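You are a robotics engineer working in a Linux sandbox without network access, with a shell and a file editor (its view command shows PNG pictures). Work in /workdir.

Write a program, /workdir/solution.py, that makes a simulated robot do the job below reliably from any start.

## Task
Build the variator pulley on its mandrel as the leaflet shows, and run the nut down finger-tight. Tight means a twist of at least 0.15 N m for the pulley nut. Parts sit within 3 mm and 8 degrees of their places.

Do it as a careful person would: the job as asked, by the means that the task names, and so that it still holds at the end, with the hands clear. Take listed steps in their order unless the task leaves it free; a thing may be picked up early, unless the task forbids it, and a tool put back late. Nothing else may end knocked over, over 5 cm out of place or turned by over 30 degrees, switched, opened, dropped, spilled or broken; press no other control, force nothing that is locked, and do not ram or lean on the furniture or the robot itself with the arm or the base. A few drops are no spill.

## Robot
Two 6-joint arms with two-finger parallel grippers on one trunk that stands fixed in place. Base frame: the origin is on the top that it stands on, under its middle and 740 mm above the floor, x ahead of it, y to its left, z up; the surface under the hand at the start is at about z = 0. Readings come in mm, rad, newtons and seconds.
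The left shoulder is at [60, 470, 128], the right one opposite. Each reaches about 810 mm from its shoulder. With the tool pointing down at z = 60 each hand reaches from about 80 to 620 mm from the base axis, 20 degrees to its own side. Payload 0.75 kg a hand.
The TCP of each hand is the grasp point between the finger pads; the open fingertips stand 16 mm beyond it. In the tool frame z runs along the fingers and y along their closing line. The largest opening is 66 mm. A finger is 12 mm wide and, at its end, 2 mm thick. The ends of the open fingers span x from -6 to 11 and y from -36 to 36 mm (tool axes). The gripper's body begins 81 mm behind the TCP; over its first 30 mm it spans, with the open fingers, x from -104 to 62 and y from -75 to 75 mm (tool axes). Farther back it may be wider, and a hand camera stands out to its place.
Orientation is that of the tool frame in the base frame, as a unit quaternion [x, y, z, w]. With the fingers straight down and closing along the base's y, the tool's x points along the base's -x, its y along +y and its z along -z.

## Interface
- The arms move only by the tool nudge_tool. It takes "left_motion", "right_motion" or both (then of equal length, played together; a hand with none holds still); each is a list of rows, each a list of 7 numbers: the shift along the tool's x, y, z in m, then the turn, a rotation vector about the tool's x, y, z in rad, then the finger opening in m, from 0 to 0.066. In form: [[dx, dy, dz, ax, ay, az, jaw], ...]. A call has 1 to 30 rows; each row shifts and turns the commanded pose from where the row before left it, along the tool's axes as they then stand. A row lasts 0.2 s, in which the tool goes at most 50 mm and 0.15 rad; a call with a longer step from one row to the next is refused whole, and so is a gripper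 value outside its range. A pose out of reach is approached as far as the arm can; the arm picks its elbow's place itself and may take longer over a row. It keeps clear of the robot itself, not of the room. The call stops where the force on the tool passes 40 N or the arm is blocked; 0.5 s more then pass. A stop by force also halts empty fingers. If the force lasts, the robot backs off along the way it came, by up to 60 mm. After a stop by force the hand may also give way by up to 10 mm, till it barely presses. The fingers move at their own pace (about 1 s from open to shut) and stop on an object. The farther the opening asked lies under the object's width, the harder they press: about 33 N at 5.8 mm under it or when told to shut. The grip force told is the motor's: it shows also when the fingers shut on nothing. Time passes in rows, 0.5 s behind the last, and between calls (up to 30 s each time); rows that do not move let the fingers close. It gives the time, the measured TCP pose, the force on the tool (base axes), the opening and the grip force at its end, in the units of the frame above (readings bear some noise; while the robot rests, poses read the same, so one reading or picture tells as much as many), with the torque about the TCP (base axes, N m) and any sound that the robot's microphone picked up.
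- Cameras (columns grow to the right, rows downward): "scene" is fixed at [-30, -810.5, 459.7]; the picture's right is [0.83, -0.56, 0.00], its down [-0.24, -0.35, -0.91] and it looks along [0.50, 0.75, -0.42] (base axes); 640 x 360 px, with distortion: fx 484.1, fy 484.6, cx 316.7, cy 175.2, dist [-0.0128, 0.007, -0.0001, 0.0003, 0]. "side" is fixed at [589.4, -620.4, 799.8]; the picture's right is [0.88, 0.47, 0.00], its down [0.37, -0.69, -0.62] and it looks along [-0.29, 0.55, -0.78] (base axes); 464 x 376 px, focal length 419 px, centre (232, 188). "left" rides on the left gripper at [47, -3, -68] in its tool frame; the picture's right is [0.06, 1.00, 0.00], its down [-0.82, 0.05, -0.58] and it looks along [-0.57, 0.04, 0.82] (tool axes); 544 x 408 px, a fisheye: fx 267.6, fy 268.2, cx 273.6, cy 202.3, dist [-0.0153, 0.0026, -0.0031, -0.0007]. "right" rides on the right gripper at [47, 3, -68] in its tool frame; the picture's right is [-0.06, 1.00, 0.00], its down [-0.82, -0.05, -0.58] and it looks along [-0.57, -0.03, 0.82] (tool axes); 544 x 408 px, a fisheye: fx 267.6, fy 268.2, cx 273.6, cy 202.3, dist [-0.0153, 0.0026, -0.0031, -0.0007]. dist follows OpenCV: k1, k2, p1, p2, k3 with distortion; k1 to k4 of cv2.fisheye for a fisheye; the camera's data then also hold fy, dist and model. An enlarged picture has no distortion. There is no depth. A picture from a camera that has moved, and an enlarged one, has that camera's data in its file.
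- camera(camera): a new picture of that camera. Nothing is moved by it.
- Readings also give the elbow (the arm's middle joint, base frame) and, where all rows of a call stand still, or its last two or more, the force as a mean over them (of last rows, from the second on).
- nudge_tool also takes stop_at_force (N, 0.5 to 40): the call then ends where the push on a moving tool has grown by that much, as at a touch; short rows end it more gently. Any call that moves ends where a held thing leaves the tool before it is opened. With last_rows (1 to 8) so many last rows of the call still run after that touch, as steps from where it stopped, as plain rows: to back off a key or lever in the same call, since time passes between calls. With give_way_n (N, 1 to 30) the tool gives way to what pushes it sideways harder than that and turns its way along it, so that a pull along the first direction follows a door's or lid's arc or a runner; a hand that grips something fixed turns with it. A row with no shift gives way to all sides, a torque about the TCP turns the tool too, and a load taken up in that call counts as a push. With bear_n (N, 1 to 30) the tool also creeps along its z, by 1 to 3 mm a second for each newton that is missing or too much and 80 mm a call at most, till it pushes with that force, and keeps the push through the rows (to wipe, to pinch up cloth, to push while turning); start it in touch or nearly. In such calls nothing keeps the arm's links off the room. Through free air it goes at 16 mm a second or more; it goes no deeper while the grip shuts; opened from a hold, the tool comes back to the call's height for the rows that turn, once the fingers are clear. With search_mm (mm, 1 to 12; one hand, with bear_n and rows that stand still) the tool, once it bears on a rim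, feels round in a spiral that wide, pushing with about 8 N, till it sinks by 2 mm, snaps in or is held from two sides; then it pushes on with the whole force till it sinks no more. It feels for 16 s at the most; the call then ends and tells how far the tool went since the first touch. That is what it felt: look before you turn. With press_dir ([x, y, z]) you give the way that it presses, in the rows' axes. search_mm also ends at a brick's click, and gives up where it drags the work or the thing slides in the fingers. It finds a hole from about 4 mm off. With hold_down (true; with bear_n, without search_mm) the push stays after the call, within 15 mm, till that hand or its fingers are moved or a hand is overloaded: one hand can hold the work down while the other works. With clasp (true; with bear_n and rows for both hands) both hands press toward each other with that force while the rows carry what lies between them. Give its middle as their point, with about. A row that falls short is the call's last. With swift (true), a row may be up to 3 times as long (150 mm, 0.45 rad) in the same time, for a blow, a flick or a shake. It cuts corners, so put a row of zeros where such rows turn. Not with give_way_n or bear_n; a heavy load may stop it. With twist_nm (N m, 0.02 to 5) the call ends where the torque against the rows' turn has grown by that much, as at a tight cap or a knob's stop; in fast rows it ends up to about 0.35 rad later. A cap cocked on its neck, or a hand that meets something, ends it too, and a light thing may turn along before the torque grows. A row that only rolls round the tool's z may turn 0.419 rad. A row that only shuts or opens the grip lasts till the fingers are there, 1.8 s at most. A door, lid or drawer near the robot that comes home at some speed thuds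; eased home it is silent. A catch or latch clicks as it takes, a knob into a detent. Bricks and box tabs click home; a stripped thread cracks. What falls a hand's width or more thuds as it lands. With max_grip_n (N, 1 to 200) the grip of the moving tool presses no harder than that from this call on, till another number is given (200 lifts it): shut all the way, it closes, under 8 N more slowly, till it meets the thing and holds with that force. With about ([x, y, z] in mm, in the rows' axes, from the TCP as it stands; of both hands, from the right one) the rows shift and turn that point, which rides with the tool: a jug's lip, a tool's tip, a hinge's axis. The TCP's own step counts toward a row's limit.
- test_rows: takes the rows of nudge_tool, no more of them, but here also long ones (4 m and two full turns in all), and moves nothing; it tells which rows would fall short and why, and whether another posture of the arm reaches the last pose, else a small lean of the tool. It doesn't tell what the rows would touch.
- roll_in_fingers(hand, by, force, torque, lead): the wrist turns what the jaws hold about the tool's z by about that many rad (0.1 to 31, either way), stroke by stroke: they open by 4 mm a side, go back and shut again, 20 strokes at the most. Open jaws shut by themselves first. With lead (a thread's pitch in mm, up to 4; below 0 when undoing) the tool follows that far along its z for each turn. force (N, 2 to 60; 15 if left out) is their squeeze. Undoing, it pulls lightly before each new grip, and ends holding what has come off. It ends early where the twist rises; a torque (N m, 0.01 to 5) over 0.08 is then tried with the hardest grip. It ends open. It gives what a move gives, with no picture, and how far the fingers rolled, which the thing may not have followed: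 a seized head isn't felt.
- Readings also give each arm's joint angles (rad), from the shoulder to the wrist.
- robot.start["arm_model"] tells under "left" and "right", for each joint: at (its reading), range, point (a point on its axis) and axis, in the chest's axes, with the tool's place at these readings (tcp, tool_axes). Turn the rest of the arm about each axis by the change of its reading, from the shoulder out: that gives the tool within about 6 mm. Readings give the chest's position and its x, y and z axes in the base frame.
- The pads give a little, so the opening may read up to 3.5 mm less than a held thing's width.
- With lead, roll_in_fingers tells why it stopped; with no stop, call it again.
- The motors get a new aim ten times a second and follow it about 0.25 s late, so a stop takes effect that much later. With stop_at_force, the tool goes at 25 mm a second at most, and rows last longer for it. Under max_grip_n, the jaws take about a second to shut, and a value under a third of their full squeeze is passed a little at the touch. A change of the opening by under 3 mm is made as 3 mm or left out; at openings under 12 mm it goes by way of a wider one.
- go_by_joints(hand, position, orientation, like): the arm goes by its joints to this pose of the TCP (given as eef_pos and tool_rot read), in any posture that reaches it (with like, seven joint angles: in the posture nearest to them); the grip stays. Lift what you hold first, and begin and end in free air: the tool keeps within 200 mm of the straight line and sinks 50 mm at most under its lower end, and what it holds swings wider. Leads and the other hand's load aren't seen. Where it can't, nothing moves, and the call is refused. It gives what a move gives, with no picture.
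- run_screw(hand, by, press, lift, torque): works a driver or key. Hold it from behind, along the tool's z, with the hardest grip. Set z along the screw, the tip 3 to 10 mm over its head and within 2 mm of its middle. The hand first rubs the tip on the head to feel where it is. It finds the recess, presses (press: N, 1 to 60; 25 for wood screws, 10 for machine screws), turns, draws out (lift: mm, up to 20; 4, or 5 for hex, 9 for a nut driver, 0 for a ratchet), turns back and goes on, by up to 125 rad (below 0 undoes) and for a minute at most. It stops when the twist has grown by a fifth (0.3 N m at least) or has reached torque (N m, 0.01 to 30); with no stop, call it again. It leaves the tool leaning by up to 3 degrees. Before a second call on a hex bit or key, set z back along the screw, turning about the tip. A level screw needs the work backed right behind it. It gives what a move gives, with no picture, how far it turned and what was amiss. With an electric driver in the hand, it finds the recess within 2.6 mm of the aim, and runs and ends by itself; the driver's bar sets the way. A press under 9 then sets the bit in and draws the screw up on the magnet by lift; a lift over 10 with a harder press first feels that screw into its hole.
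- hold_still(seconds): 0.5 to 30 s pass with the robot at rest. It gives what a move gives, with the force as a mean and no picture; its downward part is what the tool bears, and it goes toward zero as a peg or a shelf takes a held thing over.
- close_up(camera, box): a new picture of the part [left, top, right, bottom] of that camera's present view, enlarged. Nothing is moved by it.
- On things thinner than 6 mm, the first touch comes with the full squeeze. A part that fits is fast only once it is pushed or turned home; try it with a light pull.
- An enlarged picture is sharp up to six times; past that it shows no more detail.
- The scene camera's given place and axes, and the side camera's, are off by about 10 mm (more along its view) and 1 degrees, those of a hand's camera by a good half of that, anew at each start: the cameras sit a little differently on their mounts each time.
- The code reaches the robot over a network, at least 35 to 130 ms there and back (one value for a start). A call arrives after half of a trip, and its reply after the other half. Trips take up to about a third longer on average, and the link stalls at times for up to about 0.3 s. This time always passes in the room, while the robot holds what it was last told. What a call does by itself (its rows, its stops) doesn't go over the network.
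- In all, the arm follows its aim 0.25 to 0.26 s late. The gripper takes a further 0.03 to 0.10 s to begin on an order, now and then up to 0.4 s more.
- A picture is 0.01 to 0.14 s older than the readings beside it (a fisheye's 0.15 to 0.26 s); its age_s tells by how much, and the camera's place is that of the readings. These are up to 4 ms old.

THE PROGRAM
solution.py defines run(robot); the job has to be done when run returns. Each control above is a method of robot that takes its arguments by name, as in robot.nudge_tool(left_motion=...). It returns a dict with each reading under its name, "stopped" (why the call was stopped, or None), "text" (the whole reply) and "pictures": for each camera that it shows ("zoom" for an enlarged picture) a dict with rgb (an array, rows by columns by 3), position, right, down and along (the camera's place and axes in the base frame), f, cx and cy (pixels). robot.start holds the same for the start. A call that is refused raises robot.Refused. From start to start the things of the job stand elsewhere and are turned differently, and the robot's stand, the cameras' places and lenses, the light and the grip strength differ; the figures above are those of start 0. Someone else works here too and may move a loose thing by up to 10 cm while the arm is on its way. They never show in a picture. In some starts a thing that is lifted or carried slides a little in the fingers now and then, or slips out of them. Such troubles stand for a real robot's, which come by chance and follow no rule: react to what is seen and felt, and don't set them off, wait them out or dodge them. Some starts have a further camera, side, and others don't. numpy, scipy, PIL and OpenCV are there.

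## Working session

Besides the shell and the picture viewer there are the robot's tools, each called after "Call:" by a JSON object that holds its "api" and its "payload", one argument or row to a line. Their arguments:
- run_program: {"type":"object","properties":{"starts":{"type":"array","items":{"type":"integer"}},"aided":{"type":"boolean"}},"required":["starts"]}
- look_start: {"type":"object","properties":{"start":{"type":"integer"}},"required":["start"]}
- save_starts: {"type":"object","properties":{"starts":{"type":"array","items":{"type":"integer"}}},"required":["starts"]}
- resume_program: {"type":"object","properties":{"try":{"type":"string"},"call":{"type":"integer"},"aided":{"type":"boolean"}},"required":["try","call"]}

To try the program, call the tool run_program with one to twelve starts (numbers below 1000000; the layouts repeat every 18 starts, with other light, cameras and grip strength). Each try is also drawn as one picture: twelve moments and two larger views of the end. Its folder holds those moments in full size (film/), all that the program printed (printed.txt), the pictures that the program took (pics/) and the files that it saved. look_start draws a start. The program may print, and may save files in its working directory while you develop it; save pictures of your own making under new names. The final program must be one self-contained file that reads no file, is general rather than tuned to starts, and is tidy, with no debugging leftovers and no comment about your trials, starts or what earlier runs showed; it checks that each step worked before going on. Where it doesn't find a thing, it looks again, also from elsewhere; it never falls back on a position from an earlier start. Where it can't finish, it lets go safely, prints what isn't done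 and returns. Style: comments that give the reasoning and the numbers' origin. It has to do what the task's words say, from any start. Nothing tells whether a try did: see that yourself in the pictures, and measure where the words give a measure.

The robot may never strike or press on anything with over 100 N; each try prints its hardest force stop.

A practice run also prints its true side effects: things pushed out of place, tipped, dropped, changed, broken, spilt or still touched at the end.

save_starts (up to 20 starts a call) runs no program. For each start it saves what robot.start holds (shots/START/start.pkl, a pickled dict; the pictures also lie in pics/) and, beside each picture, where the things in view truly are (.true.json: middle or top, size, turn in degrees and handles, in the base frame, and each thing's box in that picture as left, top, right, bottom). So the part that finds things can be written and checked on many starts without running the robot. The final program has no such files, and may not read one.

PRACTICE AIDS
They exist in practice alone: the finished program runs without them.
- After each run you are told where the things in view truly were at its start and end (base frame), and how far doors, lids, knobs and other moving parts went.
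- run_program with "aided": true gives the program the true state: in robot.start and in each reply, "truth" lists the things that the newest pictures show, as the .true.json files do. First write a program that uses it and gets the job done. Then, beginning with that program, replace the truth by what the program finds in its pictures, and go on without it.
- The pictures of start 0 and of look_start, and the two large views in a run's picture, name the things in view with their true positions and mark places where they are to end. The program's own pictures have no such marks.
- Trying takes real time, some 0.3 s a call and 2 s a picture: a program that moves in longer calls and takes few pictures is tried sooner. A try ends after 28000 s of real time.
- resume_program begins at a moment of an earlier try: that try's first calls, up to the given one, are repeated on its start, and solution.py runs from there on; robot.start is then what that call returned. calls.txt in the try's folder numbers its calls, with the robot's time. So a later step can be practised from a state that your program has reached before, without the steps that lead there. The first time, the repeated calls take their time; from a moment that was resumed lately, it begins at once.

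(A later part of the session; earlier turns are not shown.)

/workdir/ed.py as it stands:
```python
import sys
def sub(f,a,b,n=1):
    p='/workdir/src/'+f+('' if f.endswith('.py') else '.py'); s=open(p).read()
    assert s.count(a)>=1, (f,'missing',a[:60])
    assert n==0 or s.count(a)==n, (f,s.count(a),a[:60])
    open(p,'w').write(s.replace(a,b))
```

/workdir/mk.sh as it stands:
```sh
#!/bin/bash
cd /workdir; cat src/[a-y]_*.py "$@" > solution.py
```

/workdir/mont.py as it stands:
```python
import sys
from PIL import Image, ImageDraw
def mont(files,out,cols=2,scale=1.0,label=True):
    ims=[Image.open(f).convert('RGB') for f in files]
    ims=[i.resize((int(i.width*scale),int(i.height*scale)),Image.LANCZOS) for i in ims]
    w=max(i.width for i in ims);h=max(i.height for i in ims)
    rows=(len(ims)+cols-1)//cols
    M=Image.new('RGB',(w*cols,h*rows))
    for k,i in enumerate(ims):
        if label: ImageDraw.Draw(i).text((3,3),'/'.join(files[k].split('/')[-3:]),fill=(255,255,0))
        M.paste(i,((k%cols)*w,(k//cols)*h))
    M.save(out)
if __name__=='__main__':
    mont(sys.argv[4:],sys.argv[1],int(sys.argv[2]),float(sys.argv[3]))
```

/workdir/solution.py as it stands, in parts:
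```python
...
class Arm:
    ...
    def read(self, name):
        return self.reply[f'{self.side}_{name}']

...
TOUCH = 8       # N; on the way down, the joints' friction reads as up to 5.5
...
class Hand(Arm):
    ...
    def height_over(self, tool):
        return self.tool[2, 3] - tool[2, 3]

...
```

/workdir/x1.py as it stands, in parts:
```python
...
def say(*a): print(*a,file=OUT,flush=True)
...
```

Call:
{"api": "run_program", "payload": {
  "starts": [2016,2017,2018,2019,2020,2021,2022,2023,2024,2025,2026,2027]
}}

```text
start 2016: the program ran to its end; ended at 1155 s after 676 calls; force stops 0; side effects: none; picture: runs/054_start2016/film.png
truly, at the start (base frame, mm): steel bush middle [361.0, 151.0, 17.0], turned 87.0 degrees; sliding pulley face middle [159.0, 35.0, 19.0], turned 27.0 degrees; ramp plate middle [429.0, 235.0, 5.0], turned 24.0 degrees; roller weight middle [291.0, -270.0, 17.0], turned -90.0 degrees; roller weight middle [291.0, -315.0, 17.0], turned -91.0 degrees; roller weight middle [291.0, -360.0, 17.0], turned -90.0 degrees; roller weight middle [329.0, -270.0, 17.0], turned -90.0 degrees; roller weight middle [329.0, -315.0, 17.0], turned -90.0 degrees; roller weight middle [329.0, -360.0, 17.0], turned -90.0 degrees; slide guide middle [330.0, -139.0, 20.0], turned 106.0 degrees; slide guide middle [439.0, -263.0, 18.0], turned 93.0 degrees; slide guide middle [309.0, -392.0, 18.0], turned 153.0 degrees; thick washer middle [417.0, -394.0, 18.0], turned -90.0 degrees; pulley nut middle [217.0, -189.0, 7.0], turned -30.0 degrees; leaflet middle [623.0, -153.0, 133.0], turned -88.0 degrees
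truly, at the end (base frame, mm): steel bush middle [390.0, -110.0, 61.0], turned 58.0 degrees; sliding pulley face middle [390.0, -110.0, 63.0], turned -1.0 degrees; ramp plate middle [390.0, -110.0, 82.0], turned -3.0 degrees; roller weight middle [403.0, -133.0, 67.0], turned -61.0 degrees; roller weight middle [403.0, -88.0, 67.0], turned -121.0 degrees; roller weight middle [364.0, -109.0, 67.0], turned 179.0 degrees; roller weight middle [416.0, -111.0, 67.0], turned 179.0 degrees; roller weight middle [378.0, -87.0, 67.0], turned 119.0 degrees; roller weight middle [376.0, -132.0, 67.0], turned -121.0 degrees; slide guide middle [358.0, -90.0, 80.0], turned 148.0 degrees; slide guide middle [422.0, -93.0, 80.0], turned 28.0 degrees; slide guide middle [389.0, -147.0, 80.0], turned -91.0 degrees; thick washer middle [390.0, -109.0, 89.0], turned -65.0 degrees; pulley nut middle [390.0, -110.0, 97.0], turned -49.0 degrees
The pulley is built, and the nut is down and tight with about 0.30 N m.

start 2017: the program ran to its end; ended at 1279 s after 764 calls; force stops 0; side effects: none; picture: runs/054_start2017/film.png
truly, at the start (base frame, mm): steel bush middle [213.0, 307.0, 17.0], turned -43.0 degrees; sliding pulley face middle [213.0, -48.0, 19.0], turned 168.0 degrees; ramp plate middle [255.0, 119.0, 5.0], turned -107.0 degrees; roller weight middle [291.0, -220.0, 17.0], turned -90.0 degrees; roller weight middle [291.0, -265.0, 17.0], turned -90.0 degrees; roller weight middle [291.0, -310.0, 17.0], turned -90.0 degrees; roller weight middle [329.0, -220.0, 17.0], turned -90.0 degrees; roller weight middle [329.0, -265.0, 17.0], turned -90.0 degrees; roller weight middle [329.0, -310.0, 17.0], turned -90.0 degrees; slide guide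 middle [348.0, 52.0, 10.0], turned -111.0 degrees; slide guide middle [283.0, -411.0, 10.0], turned 108.0 degrees; slide guide middle [131.0, -215.0, 10.0], turned 73.0 degrees; thick washer middle [417.0, -344.0, 18.0], turned -90.0 degrees; pulley nut middle [504.0, 149.0, 7.0], turned 31.0 degrees; leaflet middle [576.0, -120.0, 133.0], turned -94.0 degrees
truly, at the end (base frame, mm): steel bush middle [390.0, -60.0, 61.0], turned -48.0 degrees; sliding pulley face middle [390.0, -60.0, 63.0], turned 120.0 degrees; ramp plate middle [391.0, -60.0, 82.0], turned -121.0 degrees; roller weight middle [403.0, -82.0, 67.0], turned -60.0 degrees; roller weight middle [403.0, -38.0, 67.0], turned -120.0 degrees; roller weight middle [364.0, -59.0, 67.0], turned 180.0 degrees; roller weight middle [416.0, -59.0, 67.0], turned 0.0 degrees; roller weight middle [378.0, -37.0, 67.0], turned 120.0 degrees; roller weight middle [377.0, -82.0, 67.0], turned -120.0 degrees; slide guide middle [359.0, -41.0, 80.0], turned 150.0 degrees; slide guide middle [389.0, -97.0, 80.0], turned -91.0 degrees; slide guide middle [422.0, -42.0, 80.0], turned 29.0 degrees; thick washer middle [391.0, -60.0, 89.0], turned -72.0 degrees; pulley nut middle [390.0, -60.0, 97.0], turned 9.0 degrees
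The pulley is built, and the nut is down and tight with about 0.29 N m.

start 2018: the program ran to its end; ended at 1202 s after 688 calls; force stops 0; side effects: none; picture: runs/054_start2018/film.png
truly, at the start (base frame, mm): steel bush middle [361.0, 169.0, 17.0], turned 111.0 degrees; sliding pulley face middle [195.0, 172.0, 19.0], turned -125.0 degrees; ramp plate middle [367.0, 467.0, 5.0], turned -171.0 degrees; roller weight middle [291.0, -120.0, 17.0], turned -90.0 degrees; roller weight middle [291.0, -165.0, 17.0], turned -90.0 degrees; roller weight middle [291.0, -210.0, 17.0], turned -90.0 degrees; roller weight middle [329.0, -120.0, 17.0], turned -90.0 degrees; roller weight middle [329.0, -165.0, 17.0], turned -90.0 degrees; roller weight middle [329.0, -210.0, 17.0], turned -96.0 degrees; slide guide middle [473.0, -39.0, 10.0], turned 177.0 degrees; slide guide middle [209.0, -155.0, 10.0], turned -106.0 degrees; slide guide middle [282.0, 52.0, 10.0], turned -154.0 degrees; thick washer middle [417.0, -244.0, 18.0], turned -90.0 degrees; pulley nut middle [243.0, 360.0, 7.0], turned -114.0 degrees; leaflet middle [608.0, 72.0, 133.0], turned -89.0 degrees
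truly, at the end (base frame, mm): steel bush middle [390.0, 40.0, 61.0], turned 79.0 degrees; sliding pulley face middle [390.0, 40.0, 63.0], turned -122.0 degrees; ramp plate middle [390.0, 40.0, 82.0], turned 118.0 degrees; roller weight middle [402.0, 17.0, 67.0], turned -62.0 degrees; roller weight middle [404.0, 62.0, 67.0], turned -122.0 degrees; roller weight middle [364.0, 40.0, 67.0], turned 178.0 degrees; roller weight middle [416.0, 39.0, 67.0], turned 178.0 degrees; roller weight middle [377.0, 63.0, 67.0], turned -62.0 degrees; roller weight middle [376.0, 18.0, 67.0], turned -122.0 degrees; slide guide middle [359.0, 59.0, 80.0], turned 148.0 degrees; slide guide middle [388.0, 3.0, 80.0], turned -92.0 degrees; slide guide middle [422.0, 57.0, 80.0], turned 28.0 degrees; thick washer middle [390.0, 40.0, 89.0], turned -50.0 degrees; pulley nut middle [390.0, 40.0, 97.0], turned -109.0 degrees
sliding face: the left hand was stopped: stopped in row 1 (left hand): the held thing left the tool; the commanded pose is now the measured one
The pulley is built, and the nut is down and tight with about 0.31 N m.

start 2019: the program ran to its end; ended at 1376 s after 843 calls; force stops 0; side effects: none; picture: runs/054_start2019/film.png
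truly, at the start (base frame, mm): steel bush middle [248.0, 340.0, 17.0], turned -147.0 degrees; sliding pulley face middle [212.0, 101.0, 19.0], turned 6.0 degrees; ramp plate middle [496.0, 344.0, 5.0], turned -135.0 degrees; roller weight middle [291.0, -170.0, 17.0], turned -90.0 degrees; roller weight middle [291.0, -215.0, 17.0], turned -90.0 degrees; roller weight middle [292.0, -260.0, 17.0], turned -92.0 degrees; roller weight middle [329.0, -170.0, 17.0], turned -90.0 degrees; roller weight middle [329.0, -215.0, 17.0], turned -90.0 degrees; roller weight middle [329.0, -260.0, 17.0], turned -90.0 degrees; slide guide middle [122.0, -200.0, 10.0], turned -93.0 degrees; slide guide middle [494.0, -238.0, 10.0], turned -108.0 degrees; slide guide middle [469.0, -87.0, 10.0], turned 171.0 degrees; thick washer middle [417.0, -294.0, 18.0], turned -90.0 degrees; pulley nut middle [460.0, 120.0, 7.0], turned -140.0 degrees
truly, at the end (base frame, mm): steel bush middle [390.0, -10.0, 61.0], turned -165.0 degrees; sliding pulley face middle [390.0, -10.0, 63.0], turned 0.0 degrees; ramp plate middle [390.0, -10.0, 82.0], turned -121.0 degrees; roller weight middle [403.0, -32.0, 67.0], turned -60.0 degrees; roller weight middle [403.0, 13.0, 67.0], turned -120.0 degrees; roller weight middle [377.0, 13.0, 67.0], turned 120.0 degrees; roller weight middle [416.0, -9.0, 67.0], turned -180.0 degrees; roller weight middle [364.0, -9.0, 67.0], turned 0.0 degrees; roller weight middle [377.0, -32.0, 67.0], turned -120.0 degrees; slide guide middle [422.0, 8.0, 80.0], turned 29.0 degrees; slide guide middle [390.0, -47.0, 80.0], turned -90.0 degrees; slide guide middle [358.0, 9.0, 80.0], turned 150.0 degrees; thick washer middle [390.0, -10.0, 89.0], turned -34.0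 degrees; pulley nut middle [390.0, -10.0, 97.0], turned -167.0 degrees
ramp plate: it stuck 7 mm above its seat
slide guide: it stuck 6 mm above its seat
washer: it stuck 8 mm above its seat
nut: it is not as it was
The pulley is built, and the nut is down and tight with about 0.28 N m.

start 2020: the program ran to its end; ended at 1064 s after 631 calls; force stops 0; side effects: none; picture: runs/054_start2020/film.png
truly, at the start (base frame, mm): steel bush middle [341.0, -57.0, 17.0], turned -154.0 degrees; sliding pulley face middle [226.0, 158.0, 19.0], turned 113.0 degrees; ramp plate middle [248.0, 351.0, 5.0], turned -109.0 degrees; roller weight middle [141.0, -220.0, 17.0], turned -90.0 degrees; roller weight middle [141.0, -265.0, 17.0], turned -90.0 degrees; roller weight middle [141.0, -310.0, 17.0], turned -90.0 degrees; roller weight middle [179.0, -220.0, 17.0], turned -90.0 degrees; roller weight middle [179.0, -265.0, 17.0], turned -90.0 degrees; roller weight middle [179.0, -310.0, 17.0], turned -90.0 degrees; slide guide middle [333.0, -330.0, 10.0], turned 138.0 degrees; slide guide middle [144.0, -128.0, 10.0], turned -38.0 degrees; slide guide middle [321.0, -256.0, 10.0], turned 114.0 degrees; thick washer middle [267.0, -344.0, 18.0], turned -90.0 degrees; pulley nut middle [344.0, -107.0, 7.0], turned -93.0 degrees; leaflet middle [489.0, -97.0, 133.0], turned -90.0 degrees
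truly, at the end (base frame, mm): steel bush middle [240.0, -60.0, 61.0], turned -164.0 degrees; sliding pulley face middle [240.0, -60.0, 63.0], turned 121.0 degrees; ramp plate middle [240.0, -60.0, 82.0], turned -121.0 degrees; roller weight middle [266.0, -60.0, 67.0], turned -179.0 degrees; roller weight middle [253.0, -83.0, 67.0], turned -59.0 degrees; roller weight middle [252.0, -37.0, 67.0], turned -119.0 degrees; roller weight middle [227.0, -83.0, 67.0], turned -119.0 degrees; roller weight middle [227.0, -38.0, 67.0], turned 121.0 degrees; roller weight middle [214.0, -60.0, 67.0], turned -179.0 degrees; slide guide middle [240.0, -97.0, 80.0], turned -90.0 degrees; slide guide middle [208.0, -42.0, 80.0], turned 150.0 degrees; slide guide middle [273.0, -41.0, 80.0], turned 30.0 degrees; thick washer middle [240.0, -60.0, 89.0], turned -62.0 degrees; pulley nut middle [240.0, -60.0, 97.0], turned -107.0 degrees
The pulley is built, and the nut is down and tight with about 0.28 N m.

start 2021: the program ran to its end; ended at 1156 s after 699 calls; force stops 0; side effects: none; picture: runs/054_start2021/film.png
truly, at the start (base frame, mm): steel bush middle [164.0, -11.0, 17.0], turned -43.0 degrees; sliding pulley face middle [201.0, 183.0, 19.0], turned 79.0 degrees; ramp plate middle [435.0, 355.0, 5.0], turned 119.0 degrees; roller weight middle [241.0, -120.0, 17.0], turned -90.0 degrees; roller weight middle [241.0, -165.0, 17.0], turned -90.0 degrees; roller weight middle [241.0, -210.0, 17.0], turned -90.0 degrees; roller weight middle [279.0, -120.0, 17.0], turned -90.0 degrees; roller weight middle [279.0, -165.0, 17.0], turned -90.0 degrees; roller weight middle [279.0, -210.0, 17.0], turned -90.0 degrees; slide guide middle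 [406.0, 205.0, 10.0], turned -109.0 degrees; slide guide middle [513.0, -269.0, 10.0], turned 111.0 degrees; slide guide middle [367.0, 178.0, 10.0], turned 55.0 degrees; thick washer middle [367.0, -244.0, 18.0], turned -90.0 degrees; pulley nut middle [201.0, 45.0, 7.0], turned 65.0 degrees; leaflet middle [584.0, 40.0, 133.0], turned -90.0 degrees
truly, at the end (base frame, mm): steel bush middle [340.0, 40.0, 61.0], turned 10.0 degrees; sliding pulley face middle [340.0, 40.0, 63.0], turned 122.0 degrees; ramp plate middle [340.0, 40.0, 82.0], turned 121.0 degrees; roller weight middle [366.0, 40.0, 67.0], turned -178.0 degrees; roller weight middle [353.0, 62.0, 67.0], turned -118.0 degrees; roller weight middle [314.0, 38.0, 67.0], turned 3.0 degrees; roller weight middle [353.0, 17.0, 67.0], turned -58.0 degrees; roller weight middle [326.0, 61.0, 67.0], turned -58.0 degrees; roller weight middle [328.0, 16.0, 67.0], turned -118.0 degrees; slide guide middle [341.0, 2.0, 80.0], turned -88.0 degrees; slide guide middle [307.0, 57.0, 80.0], turned 152.0 degrees; slide guide middle [371.0, 59.0, 80.0], turned 32.0 degrees; thick washer middle [340.0, 39.0, 89.0], turned -61.0 degrees; pulley nut middle [340.0, 40.0, 97.0], turned 131.0 degrees
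sliding face: the left hand was stopped: stopped in row 4 (left hand): the held thing left the tool; the commanded pose is now the measured one
The pulley is built, and the nut is down and tight with about 0.30 N m.

start 2022: the program ran to its end; ended at 1258 s after 757 calls; force stops 0; side effects: none; picture: runs/054_start2022/film.png
truly, at the start (base frame, mm): steel bush middle [325.0, 234.0, 17.0], turned 113.0 degrees; sliding pulley face middle [149.0, 139.0, 19.0], turned -169.0 degrees; ramp plate middle [399.0, 389.0, 5.0], turned -94.0 degrees; roller weight middle [191.0, -70.0, 17.0], turned -90.0 degrees; roller weight middle [191.0, -115.0, 17.0], turned -90.0 degrees; roller weight middle [193.0, -160.0, 17.0], turned -88.0 degrees; roller weight middle [229.0, -70.0, 17.0], turned -90.0 degrees; roller weight middle [229.0, -115.0, 17.0], turned -90.0 degrees; roller weight middle [229.0, -160.0, 17.0], turned -90.0 degrees; slide guide middle [323.0, 155.0, 20.0], turned -120.0 degrees; slide guide middle [500.0, -202.0, 10.0], turned -117.0 degrees; slide guide middle [225.0, -195.0, 18.0], turned -88.0 degrees; thick washer middle [317.0, -194.0, 18.0], turned -90.0 degrees; pulley nut middle [144.0, 44.0, 7.0], turned 72.0 degrees; leaflet middle [508.0, 91.0, 133.0], turned -96.0 degrees
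truly, at the end (base frame, mm): steel bush middle [290.0, 90.0, 61.0], turned 103.0 degrees; sliding pulley face middle [290.0, 90.0, 63.0], turned -118.0 degrees; ramp plate middle [290.0, 90.0, 82.0], turned -119.0 degrees; roller weight middle [276.0, 111.0, 67.0], turned -58.0 degrees; roller weight middle [301.0, 113.0, 67.0], turned -118.0 degrees; roller weight middle [277.0, 67.0, 67.0], turned -118.0 degrees; roller weight middle [303.0, 67.0, 67.0], turned -58.0 degrees; roller weight middle [316.0, 90.0, 67.0], turned -178.0 degrees; roller weight middle [264.0, 88.0, 67.0], turned 2.0 degrees; slide guide middle [290.0, 52.0, 80.0], turned -88.0 degrees; slide guide middle [257.0, 108.0, 80.0], turned 151.0 degrees; slide guide middle [321.0, 109.0, 80.0], turned 31.0 degrees; thick washer middle [290.0, 90.0, 89.0], turned -46.0 degrees; pulley nut middle [290.0, 90.0, 97.0], turned 72.0 degrees
ramp plate: the fingers missed it
ramp plate: it is not as it was
slide guide: it stuck 11 mm above its seat
The pulley is built, and the nut is down and tight with about 0.30 N m.

start 2023: the program ran to its end; ended at 1330 s after 776 calls; force stops 0; side effects: none; picture: runs/054_start2023/film.png
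truly, at the start (base frame, mm): steel bush middle [332.0, 207.0, 17.0], turned -57.0 degrees; sliding pulley face middle [208.0, 309.0, 19.0], turned 175.0 degrees; ramp plate middle [377.0, 472.0, 5.0], turned 92.0 degrees; roller weight middle [141.0, -70.0, 17.0], turned -90.0 degrees; roller weight middle [141.0, -115.0, 17.0], turned -90.0 degrees; roller weight middle [141.0, -160.0, 17.0], turned -90.0 degrees; roller weight middle [179.0, -70.0, 17.0], turned -90.0 degrees; roller weight middle [179.0, -115.0, 17.0], turned -90.0 degrees; roller weight middle [179.0, -160.0, 17.0], turned -90.0 degrees; slide guide middle [106.0, 79.0, 10.0], turned 28.0 degrees; slide guide middle [346.0, -212.0, 10.0], turned 96.0 degrees; slide guide middle [-45.0, -60.0, 10.0], turned 108.0 degrees; thick washer middle [267.0, -194.0, 18.0], turned -90.0 degrees; pulley nut middle [327.0, -40.0, 7.0], turned -60.0 degrees; leaflet middle [471.0, 30.0, 133.0], turned -89.0 degrees
truly, at the end (base frame, mm): steel bush middle [240.0, 90.0, 61.0], turned -49.0 degrees; sliding pulley face middle [240.0, 90.0, 63.0], turned 121.0 degrees; ramp plate middle [240.0, 90.0, 82.0], turned 0.0 degrees; roller weight middle [214.0, 89.0, 67.0], turned -179.0 degrees; roller weight middle [228.0, 67.0, 67.0], turned -119.0 degrees; roller weight middle [227.0, 113.0, 67.0], turned -59.0 degrees; roller weight middle [254.0, 68.0, 67.0], turned -59.0 degrees; roller weight middle [266.0, 91.0, 67.0], turned 1.0 degrees; roller weight middle [253.0, 113.0, 67.0], turned -119.0 degrees; slide guide middle [272.0, 109.0, 80.0], turned 31.0 degrees; slide guide middle [240.0, 53.0, 80.0], turned -89.0 degrees; slide guide middle [208.0, 108.0, 80.0], turned 151.0 degrees; thick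 washer middle [240.0, 90.0, 89.0], turned -47.0 degrees; pulley nut middle [240.0, 90.0, 97.0], turned -108.0 degrees
The pulley is built, and the nut is down and tight with about 0.29 N m.

start 2024: the program ran to its end; ended at 1462 s after 851 calls; force stops 0; side effects: none; picture: runs/054_start2024/film.png
truly, at the start (base frame, mm): steel bush middle [179.0, 185.0, 17.0], turned 17.0 degrees; sliding pulley face middle [231.0, 80.0, 19.0], turned 115.0 degrees; ramp plate middle [386.0, 239.0, 5.0], turned -132.0 degrees; roller weight middle [191.0, -270.0, 17.0], turned -90.0 degrees; roller weight middle [191.0, -315.0, 17.0], turned -90.0 degrees; roller weight middle [191.0, -360.0, 17.0], turned -90.0 degrees; roller weight middle [229.0, -270.0, 17.0], turned -90.0 degrees; roller weight middle [229.0, -315.0, 17.0], turned -90.0 degrees; roller weight middle [229.0, -360.0, 17.0], turned -90.0 degrees; slide guide middle [356.0, 63.0, 10.0], turned 114.0 degrees; slide guide middle [206.0, -35.0, 10.0], turned -58.0 degrees; slide guide middle [296.0, -199.0, 10.0], turned -26.0 degrees; thick washer middle [317.0, -394.0, 18.0], turned -90.0 degrees; pulley nut middle [174.0, -99.0, 7.0], turned -86.0 degrees; leaflet middle [493.0, -75.0, 133.0], turned -89.0 degrees
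truly, at the end (base frame, mm): steel bush middle [290.0, -110.0, 61.0], turned 64.0 degrees; sliding pulley face middle [290.0, -110.0, 63.0], turned 122.0 degrees; ramp plate middle [290.0, -110.0, 82.0], turned 121.0 degrees; roller weight middle [304.0, -132.0, 67.0], turned 122.0 degrees; roller weight middle [316.0, -109.0, 67.0], turned -178.0 degrees; roller weight middle [264.0, -110.0, 67.0], turned 2.0 degrees; roller weight middle [302.0, -87.0, 67.0], turned -118.0 degrees; roller weight middle [277.0, -88.0, 67.0], turned -58.0 degrees; roller weight middle [278.0, -133.0, 67.0], turned -118.0 degrees; slide guide middle [257.0, -92.0, 80.0], turned 151.0 degrees; slide guide middle [291.0, -147.0, 80.0], turned -88.0 degrees; slide guide middle [321.0, -91.0, 80.0], turned 31.0 degrees; thick washer middle [290.0, -110.0, 89.0], turned -64.0 degrees; pulley nut middle [290.0, -110.0, 97.0], turned -169.0 degrees
slide guide: it stuck 11 mm above its seat
slide guide: something is in the way
slide guide: something is in the way
slide guide: something is in the way
slide guide: something is in the way
The pulley is built, and the nut is down and tight with about 0.33 N m.

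start 2025: the program ran to its end; ended at 1333 s after 780 calls; force stops 0; side effects: none; picture: runs/054_start2025/film.png
truly, at the start (base frame, mm): steel bush middle [291.0, 364.0, 17.0], turned -120.0 degrees; sliding pulley face middle [253.0, 140.0, 19.0], turned 79.0 degrees; ramp plate middle [432.0, 345.0, 5.0], turned 18.0 degrees; roller weight middle [291.0, -120.0, 17.0], turned -90.0 degrees; roller weight middle [296.0, -165.0, 17.0], turned -89.0 degrees; roller weight middle [295.0, -210.0, 17.0], turned -90.0 degrees; roller weight middle [329.0, -120.0, 17.0], turned -90.0 degrees; roller weight middle [329.0, -165.0, 17.0], turned -90.0 degrees; roller weight middle [329.0, -210.0, 17.0], turned -90.0 degrees; slide guide middle [466.0, -152.0, 10.0], turned 33.0 degrees; slide guide middle [421.0, 139.0, 6.0], turned 83.0 degrees; slide guide middle [283.0, 51.0, 10.0], turned -62.0 degrees; thick washer middle [410.0, -186.0, 13.0], turned -89.0 degrees; pulley nut middle [481.0, -59.0, 7.0], turned 53.0 degrees; leaflet middle [627.0, 2.0, 133.0], turned -91.0 degrees
truly, at the end (base frame, mm): steel bush middle [390.0, 40.0, 61.0], turned -146.0 degrees; sliding pulley face middle [390.0, 40.0, 63.0], turned 120.0 degrees; ramp plate middle [390.0, 40.0, 82.0], turned -2.0 degrees; roller weight middle [402.0, 17.0, 67.0], turned -60.0 degrees; roller weight middle [403.0, 62.0, 67.0], turned -120.0 degrees; roller weight middle [364.0, 40.0, 67.0], turned 180.0 degrees; roller weight middle [416.0, 39.0, 67.0], turned 0.0 degrees; roller weight middle [377.0, 62.0, 67.0], turned -60.0 degrees; roller weight middle [377.0, 17.0, 67.0], turned -120.0 degrees; slide guide middle [422.0, 58.0, 80.0], turned 29.0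 degrees; slide guide middle [359.0, 59.0, 80.0], turned 149.0 degrees; slide guide middle [390.0, 3.0, 80.0], turned -91.0 degrees; thick washer middle [390.0, 39.0, 89.0], turned -137.0 degrees; pulley nut middle [390.0, 40.0, 97.0], turned 68.0 degrees
ramp plate: the left hand was stopped: stopped in row 4 (left hand): the held thing left the tool; the commanded pose is now the measured one
The pulley is built, and the nut is down and tight with about 0.34 N m.

start 2026: the program ran to its end; ended at 1275 s after 787 calls; force stops 0; side effects: none; picture: runs/054_start2026/film.png
truly, at the start (base frame, mm): steel bush middle [141.0, 44.0, 17.0], turned -116.0 degrees; sliding pulley face middle [211.0, 287.0, 19.0], turned 23.0 degrees; ramp plate middle [224.0, 496.0, 5.0], turned 143.0 degrees; roller weight middle [143.0, -70.0, 17.0], turned -89.0 degrees; roller weight middle [141.0, -115.0, 17.0], turned -90.0 degrees; roller weight middle [141.0, -160.0, 17.0], turned -90.0 degrees; roller weight middle [179.0, -70.0, 17.0], turned -90.0 degrees; roller weight middle [179.0, -115.0, 17.0], turned -90.0 degrees; roller weight middle [179.0, -160.0, 17.0], turned -90.0 degrees; slide guide middle [295.0, -290.0, 10.0], turned 61.0 degrees; slide guide middle [109.0, 5.0, 10.0], turned -174.0 degrees; slide guide middle [336.0, 130.0, 10.0], turned 162.0 degrees; thick washer middle [271.0, -171.0, 10.0], turned -97.0 degrees; pulley nut middle [330.0, -36.0, 7.0], turned 128.0 degrees; leaflet middle [484.0, 90.0, 133.0], turned -90.0 degrees
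truly, at the end (base frame, mm): steel bush middle [240.0, 90.0, 61.0], turned 179.0 degrees; sliding pulley face middle [240.0, 90.0, 63.0], turned -1.0 degrees; ramp plate middle [240.0, 90.0, 82.0], turned 119.0 degrees; roller weight middle [214.0, 90.0, 67.0], turned -1.0 degrees; roller weight middle [226.0, 68.0, 67.0], turned -121.0 degrees; roller weight middle [227.0, 113.0, 67.0], turned -61.0 degrees; roller weight middle [252.0, 67.0, 67.0], turned -61.0 degrees; roller weight middle [253.0, 113.0, 67.0], turned -121.0 degrees; roller weight middle [266.0, 89.0, 67.0], turned -1.0 degrees; slide guide middle [272.0, 108.0, 80.0], turned 29.0 degrees; slide guide middle [208.0, 109.0, 80.0], turned 149.0 degrees; slide guide middle [239.0, 53.0, 80.0], turned -91.0 degrees; thick washer middle [240.0, 90.0, 89.0], turned -105.0 degrees; pulley nut middle [240.0, 90.0, 97.0], turned 72.0 degrees
The pulley is built, and the nut is down and tight with about 0.30 N m.

start 2027: the program ran to its end; ended at 1278 s after 769 calls; force stops 0; side effects: none; picture: runs/054_start2027/film.png
truly, at the start (base frame, mm): steel bush middle [215.0, 68.0, 17.0], turned -33.0 degrees; sliding pulley face middle [146.0, 242.0, 19.0], turned 131.0 degrees; ramp plate middle [437.0, 218.0, 5.0], turned -114.0 degrees; roller weight middle [291.0, -220.0, 17.0], turned -90.0 degrees; roller weight middle [291.0, -265.0, 17.0], turned -90.0 degrees; roller weight middle [291.0, -310.0, 17.0], turned -90.0 degrees; roller weight middle [329.0, -220.0, 17.0], turned -90.0 degrees; roller weight middle [329.0, -265.0, 17.0], turned -90.0 degrees; roller weight middle [321.0, -310.0, 17.0], turned -89.0 degrees; slide guide middle [367.0, 78.0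, 10.0], turned -138.0 degrees; slide guide middle [294.0, 109.0, 10.0], turned -81.0 degrees; slide guide middle [272.0, -55.0, 10.0], turned 42.0 degrees; thick washer middle [420.0, -278.0, 12.0], turned -102.0 degrees; pulley nut middle [442.0, 54.0, 7.0], turned 70.0 degrees; leaflet middle [636.0, -101.0, 133.0], turned -91.0 degrees
truly, at the end (base frame, mm): steel bush middle [390.0, -60.0, 61.0], turned -63.0 degrees; sliding pulley face middle [390.0, -60.0, 63.0], turned 119.0 degrees; ramp plate middle [390.0, -60.0, 82.0], turned -122.0 degrees; roller weight middle [403.0, -83.0, 67.0], turned -61.0 degrees; roller weight middle [404.0, -38.0, 67.0], turned -121.0 degrees; roller weight middle [364.0, -59.0, 67.0], turned 179.0 degrees; roller weight middle [416.0, -60.0, 67.0], turned 179.0 degrees; roller weight middle [378.0, -37.0, 67.0], turned 119.0 degrees; roller weight middle [377.0, -82.0, 67.0], turned -121.0 degrees; slide guide middle [358.0, -40.0, 80.0], turned 148.0 degrees; slide guide middle [423.0, -42.0, 80.0], turned 28.0 degrees; slide guide middle [388.0, -97.0, 80.0], turned -91.0 degrees; thick washer middle [390.0, -60.0, 89.0], turned -149.0 degrees; pulley nut middle [390.0, -60.0, 97.0], turned 10.0 degrees
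sliding face: the fingers missed it
sliding face: it is not as it was
nut: the fingers missed it
The pulley is built, and the nut is down and tight with about 0.33 N m.
```

```bash
cd /workdir; for s in 2018 2021 2025; do echo == $s; grep -n -B7 -A10 -i "left the tool\|stopped" runs/054_start$s/calls.txt | cut -c1-170 | head -40; done; ls runs/054_start2018; head -5 runs/054_start2018/calls.txt
```

```text
== 2018
== 2021
== 2025
calls.txt
film
film.png
pics
printed.txt
solution.py
1 0.8 s go_by_joints
2 1.7 s go_by_joints
3 6.4 s nudge_tool
4 8.2 s nudge_tool
5 8.3 s close_up
```

View /workdir/runs/054_start2024/film.png

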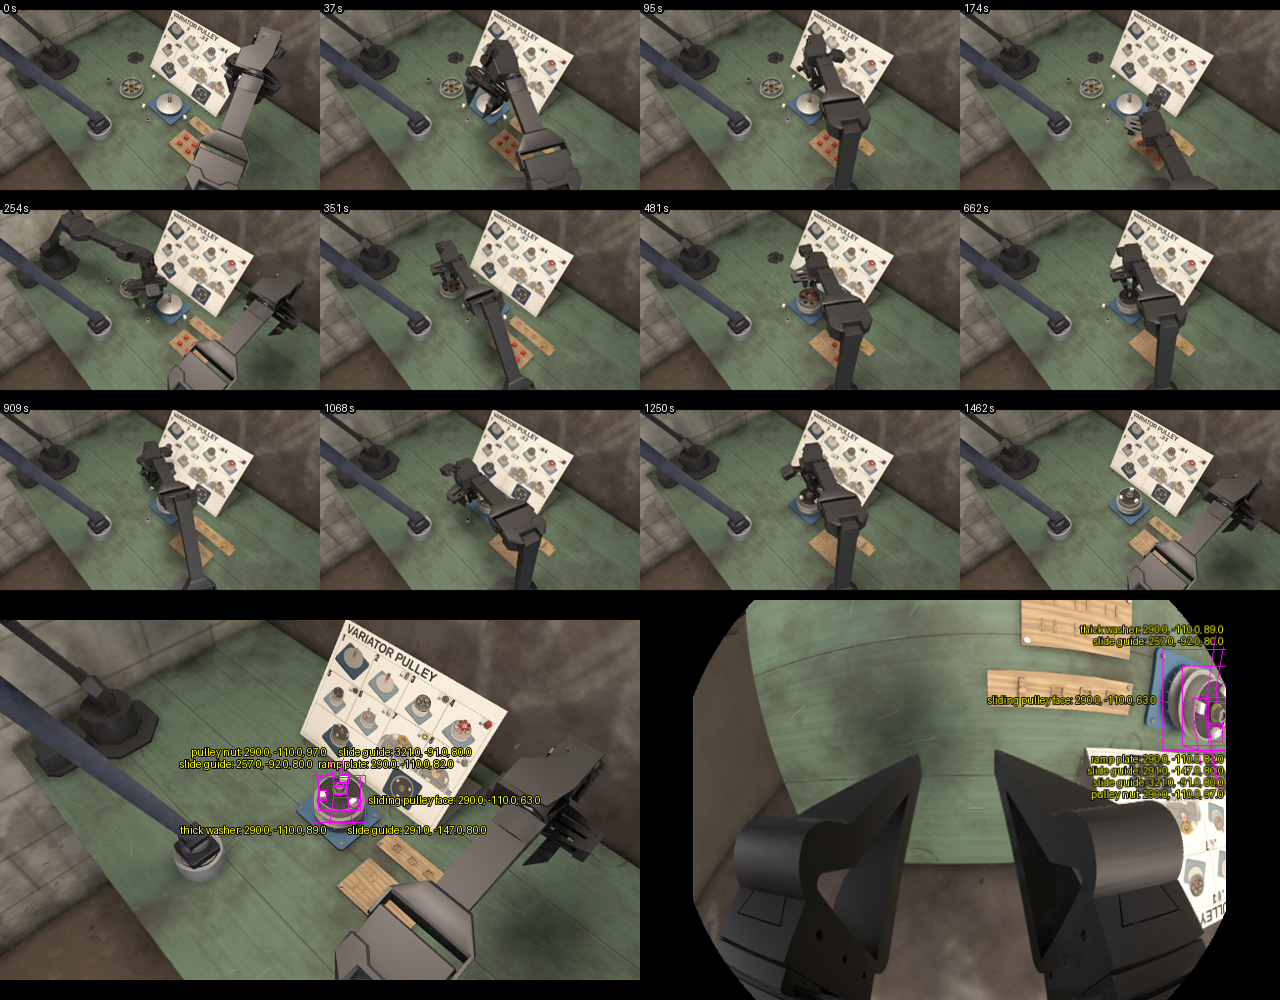

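```bash
cd /workdir; for s in 2024 2018 2021 2025 2019; do echo $s; grep go_by runs/054_start$s/calls.txt | tr '\n' ';'; echo; done; sed -n '470,600p' runs/054_start2024/calls.txt | awk '{printf "%s:%s:%s ", $1,$2,substr($4,1,2)}'; echo; ls runs/054_start2024/pics | grep png | tr '\n' ' ' | cut -c1400-2400
```

```text
2024
1 0.8 s go_by_joints;2 1.6 s go_by_joints;480 760.6 s go_by_joints;517 821.3 s go_by_joints;525 834.5 s go_by_joints;532 845.2 s go_by_joints;540 857.7 s go_by_joints;834 1434.0 s go_by_joints;
2018
1 0.8 s go_by_joints;2 1.7 s go_by_joints;139 301.9 s go_by_joints;668 1167.1 s go_by_joints;
2021
1 0.8 s go_by_joints;2 1.6 s go_by_joints;145 315.2 s go_by_joints;683 1131.8 s go_by_joints;
2025
1 0.8 s go_by_joints;2 1.7 s go_by_joints;358 592.1 s go_by_joints;762 1303.3 s go_by_joints;
2019
1 0.8 s go_by_joints;2 1.6 s go_by_joints;383 604.3 s go_by_joints;471 721.5 s go_by_joints;631 933.1 s go_by_joints;653 966.3 s go_by_joints;827 1350.2 s go_by_joints;
470:746.9:nu 471:747.7:nu 472:748.5:nu 473:751.0:nu 474:751.8:nu 475:754.2:nu 476:755.0:nu 477:757.4:nu 478:758.2:nu 479:759.8:nu 480:760.6:go 481:761.9:nu 482:763.2:nu 483:767.8:nu 484:769.2:nu 485:769.3:cl 486:770.7:nu 487:771.7:nu 488:772.7:nu 489:773.5:nu 490:774.3:nu 491:776.1:nu 492:777.5:nu 493:781.1:nu 494:782.9:nu 495:783.0:ca 496:787.3:nu 497:787.4:cl 498:796.0:nu 499:796.1:cl 500:797.6:nu 501:798.6:nu 502:799.6:nu 503:800.4:nu 504:801.2:nu 505:802.6:nu 506:804.0:nu 507:804.1:cl 508:805.7:nu 509:811.9:nu 510:812.0:cl 511:814.6:nu 512:814.7:cl 513:817.3:nu 514:818.5:nu 515:819.5:nu 516:820.5:nu 517:821.3:go 518:822.7:nu 519:824.5:nu 520:829.8:nu 521:831.4:nu 522:831.5:cl 523:832.7:nu 524:833.7:nu 525:834.5:go 526:835.7:nu 527:837.5:nu 528:842.2:nu 529:842.3:cl 530:843.4:nu 531:844.4:nu 532:845.2:go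 533:846.4:nu 534:848.2:nu 535:853.6:nu 536:853.7:cl 537:854.9:nu 538:855.9:nu 539:856.9:nu 540:857.7:go 541:858.9:nu 542:860.7:nu 543:865.0:nu 544:871.1:nu 545:873.3:nu 546:873.4:cl 547:874.8:nu 548:875.8:nu 549:876.8:nu 550:877.8:nu 551:878.8:nu 552:879.8:nu 553:880.8:nu 554:881.8:nu 555:882.6:nu 556:883.4:nu 557:884.8:nu 558:886.2:nu 559:888.7:nu 560:890.7:nu 561:892.5:nu 562:892.6:ca 563:895.6:nu 564:895.7:cl 565:909.0:nu 566:909.1:cl 567:910.5:nu 568:911.5:nu 569:912.5:nu 570:913.3:nu 571:914.1:nu 572:915.5:nu 573:916.9:nu 574:917.0:cl 575:923.0:nu 576:923.1:cl 577:924.5:nu 578:925.5:nu 579:926.5:nu 580:927.3:nu 581:928.1:nu 582:929.5:nu 583:930.9:nu 584:935.0:nu 585:939.9:nu 586:944.3:nu 587:944.4:cl 588:945.8:nu 589:946.8:nu 590:947.8:nu 591:948.6:nu 592:950.0:nu 593:951.4:nu 594:951.5:cl 595:961.0:nu 596:962.2:nu 597:962.3:cl 598:963.7:nu 599:964.7:nu 600:965.7:nu 
7_zoom.png 509_zoom.png 511_zoom.png 529_zoom.png 540_right.png 542_zoom.png 544_zoom.png 552_zoom.png 555_zoom.png 558_zoom.png 568_zoom.png 575_zoom.png 582_zoom.png 593_zoom.png 609_right.png 611_zoom.png 614_zoom.png 622_zoom.png 624_zoom.png 635_zoom.png 642_zoom.png 646_zoom.png 658_zoom.png 665_zoom.png 668_zoom.png 670_zoom.png 686_zoom.png 688_zoom.png 698_zoom.png 700_zoom.png 708_zoom.png 711_zoom.png 713_zoom.png 723_zoom.png 728_zoom.png 736_zoom.png 739_zoom.png 741_zoom.png 749_zoom.png 751_zoom.png 764_zoom.png 776_zoom.png 789_zoom.png 801_zoom.png 814_zoom.png 826_zoom.png 838_zoom.png 851_zoom.png 861_zoom.png 872_zoom.png 882_zoom.png 893_zoom.png 
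```

```bash
cd /workdir; P=runs/054_start2024/pics; python mont.py v/m.jpg 5 0.5 $P/507_zoom.png $P/509_zoom.png $P/511_zoom.png $P/529_zoom.png $P/542_zoom.png $P/544_zoom.png $P/552_zoom.png $P/555_zoom.png $P/558_zoom.png $P/568_zoom.png $P/575_zoom.png $P/582_zoom.png $P/593_zoom.png $P/611_zoom.png $P/614_zoom.png $P/622_zoom.png $P/624_zoom.png $P/635_zoom.png $P/642_zoom.png $P/646_zoom.png
```

```text
(no output)
```

View /workdir/v/m.jpg

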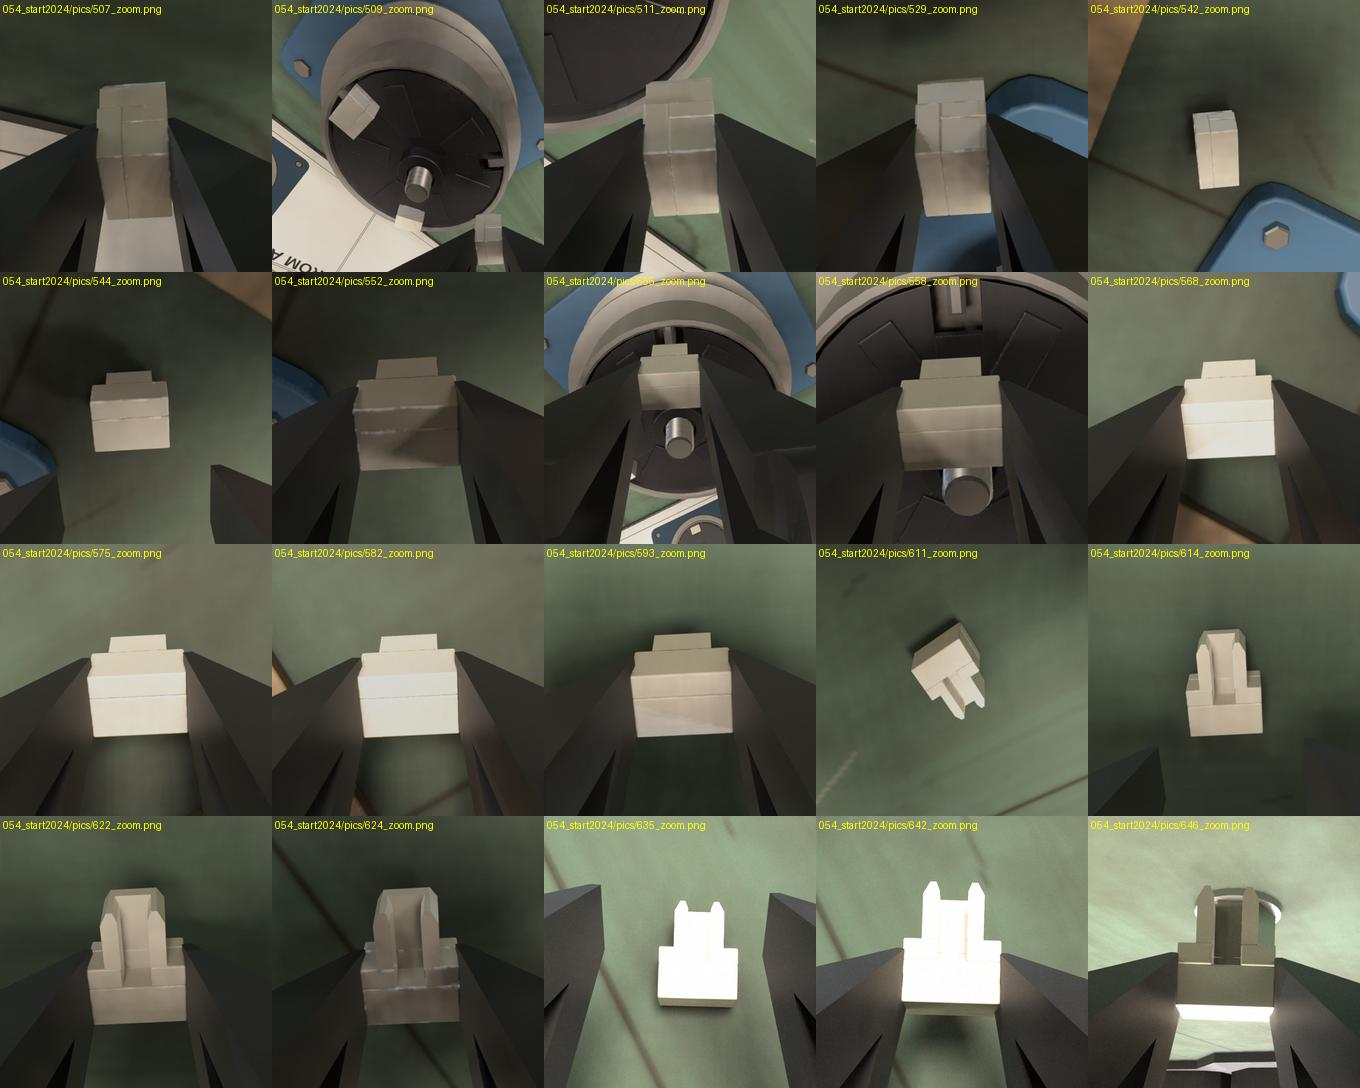

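```bash
cd /workdir; cp solution.py old/solution_054_clean.py; python - <<'E'
from ed import sub
sub('g_hand',"""                say('   creep %.1f %.2f' % (height, aside))  # DBG""","""                say('   creep %.1f %.2f' % (height, aside), self.read('contact_force'))  # DBG""")
sub('g_hand',"""                if self.read('contact_force')[2] > TOUCH + 2:
""","""                if self.read('contact_force')[2] > TOUCH + 2:
                    say('   BUMP', height, self.height_over(tool), self.read('contact_force'), self.q)  # DBG
""")
E
./mk.sh x1.py
```

```text
(no output)
```

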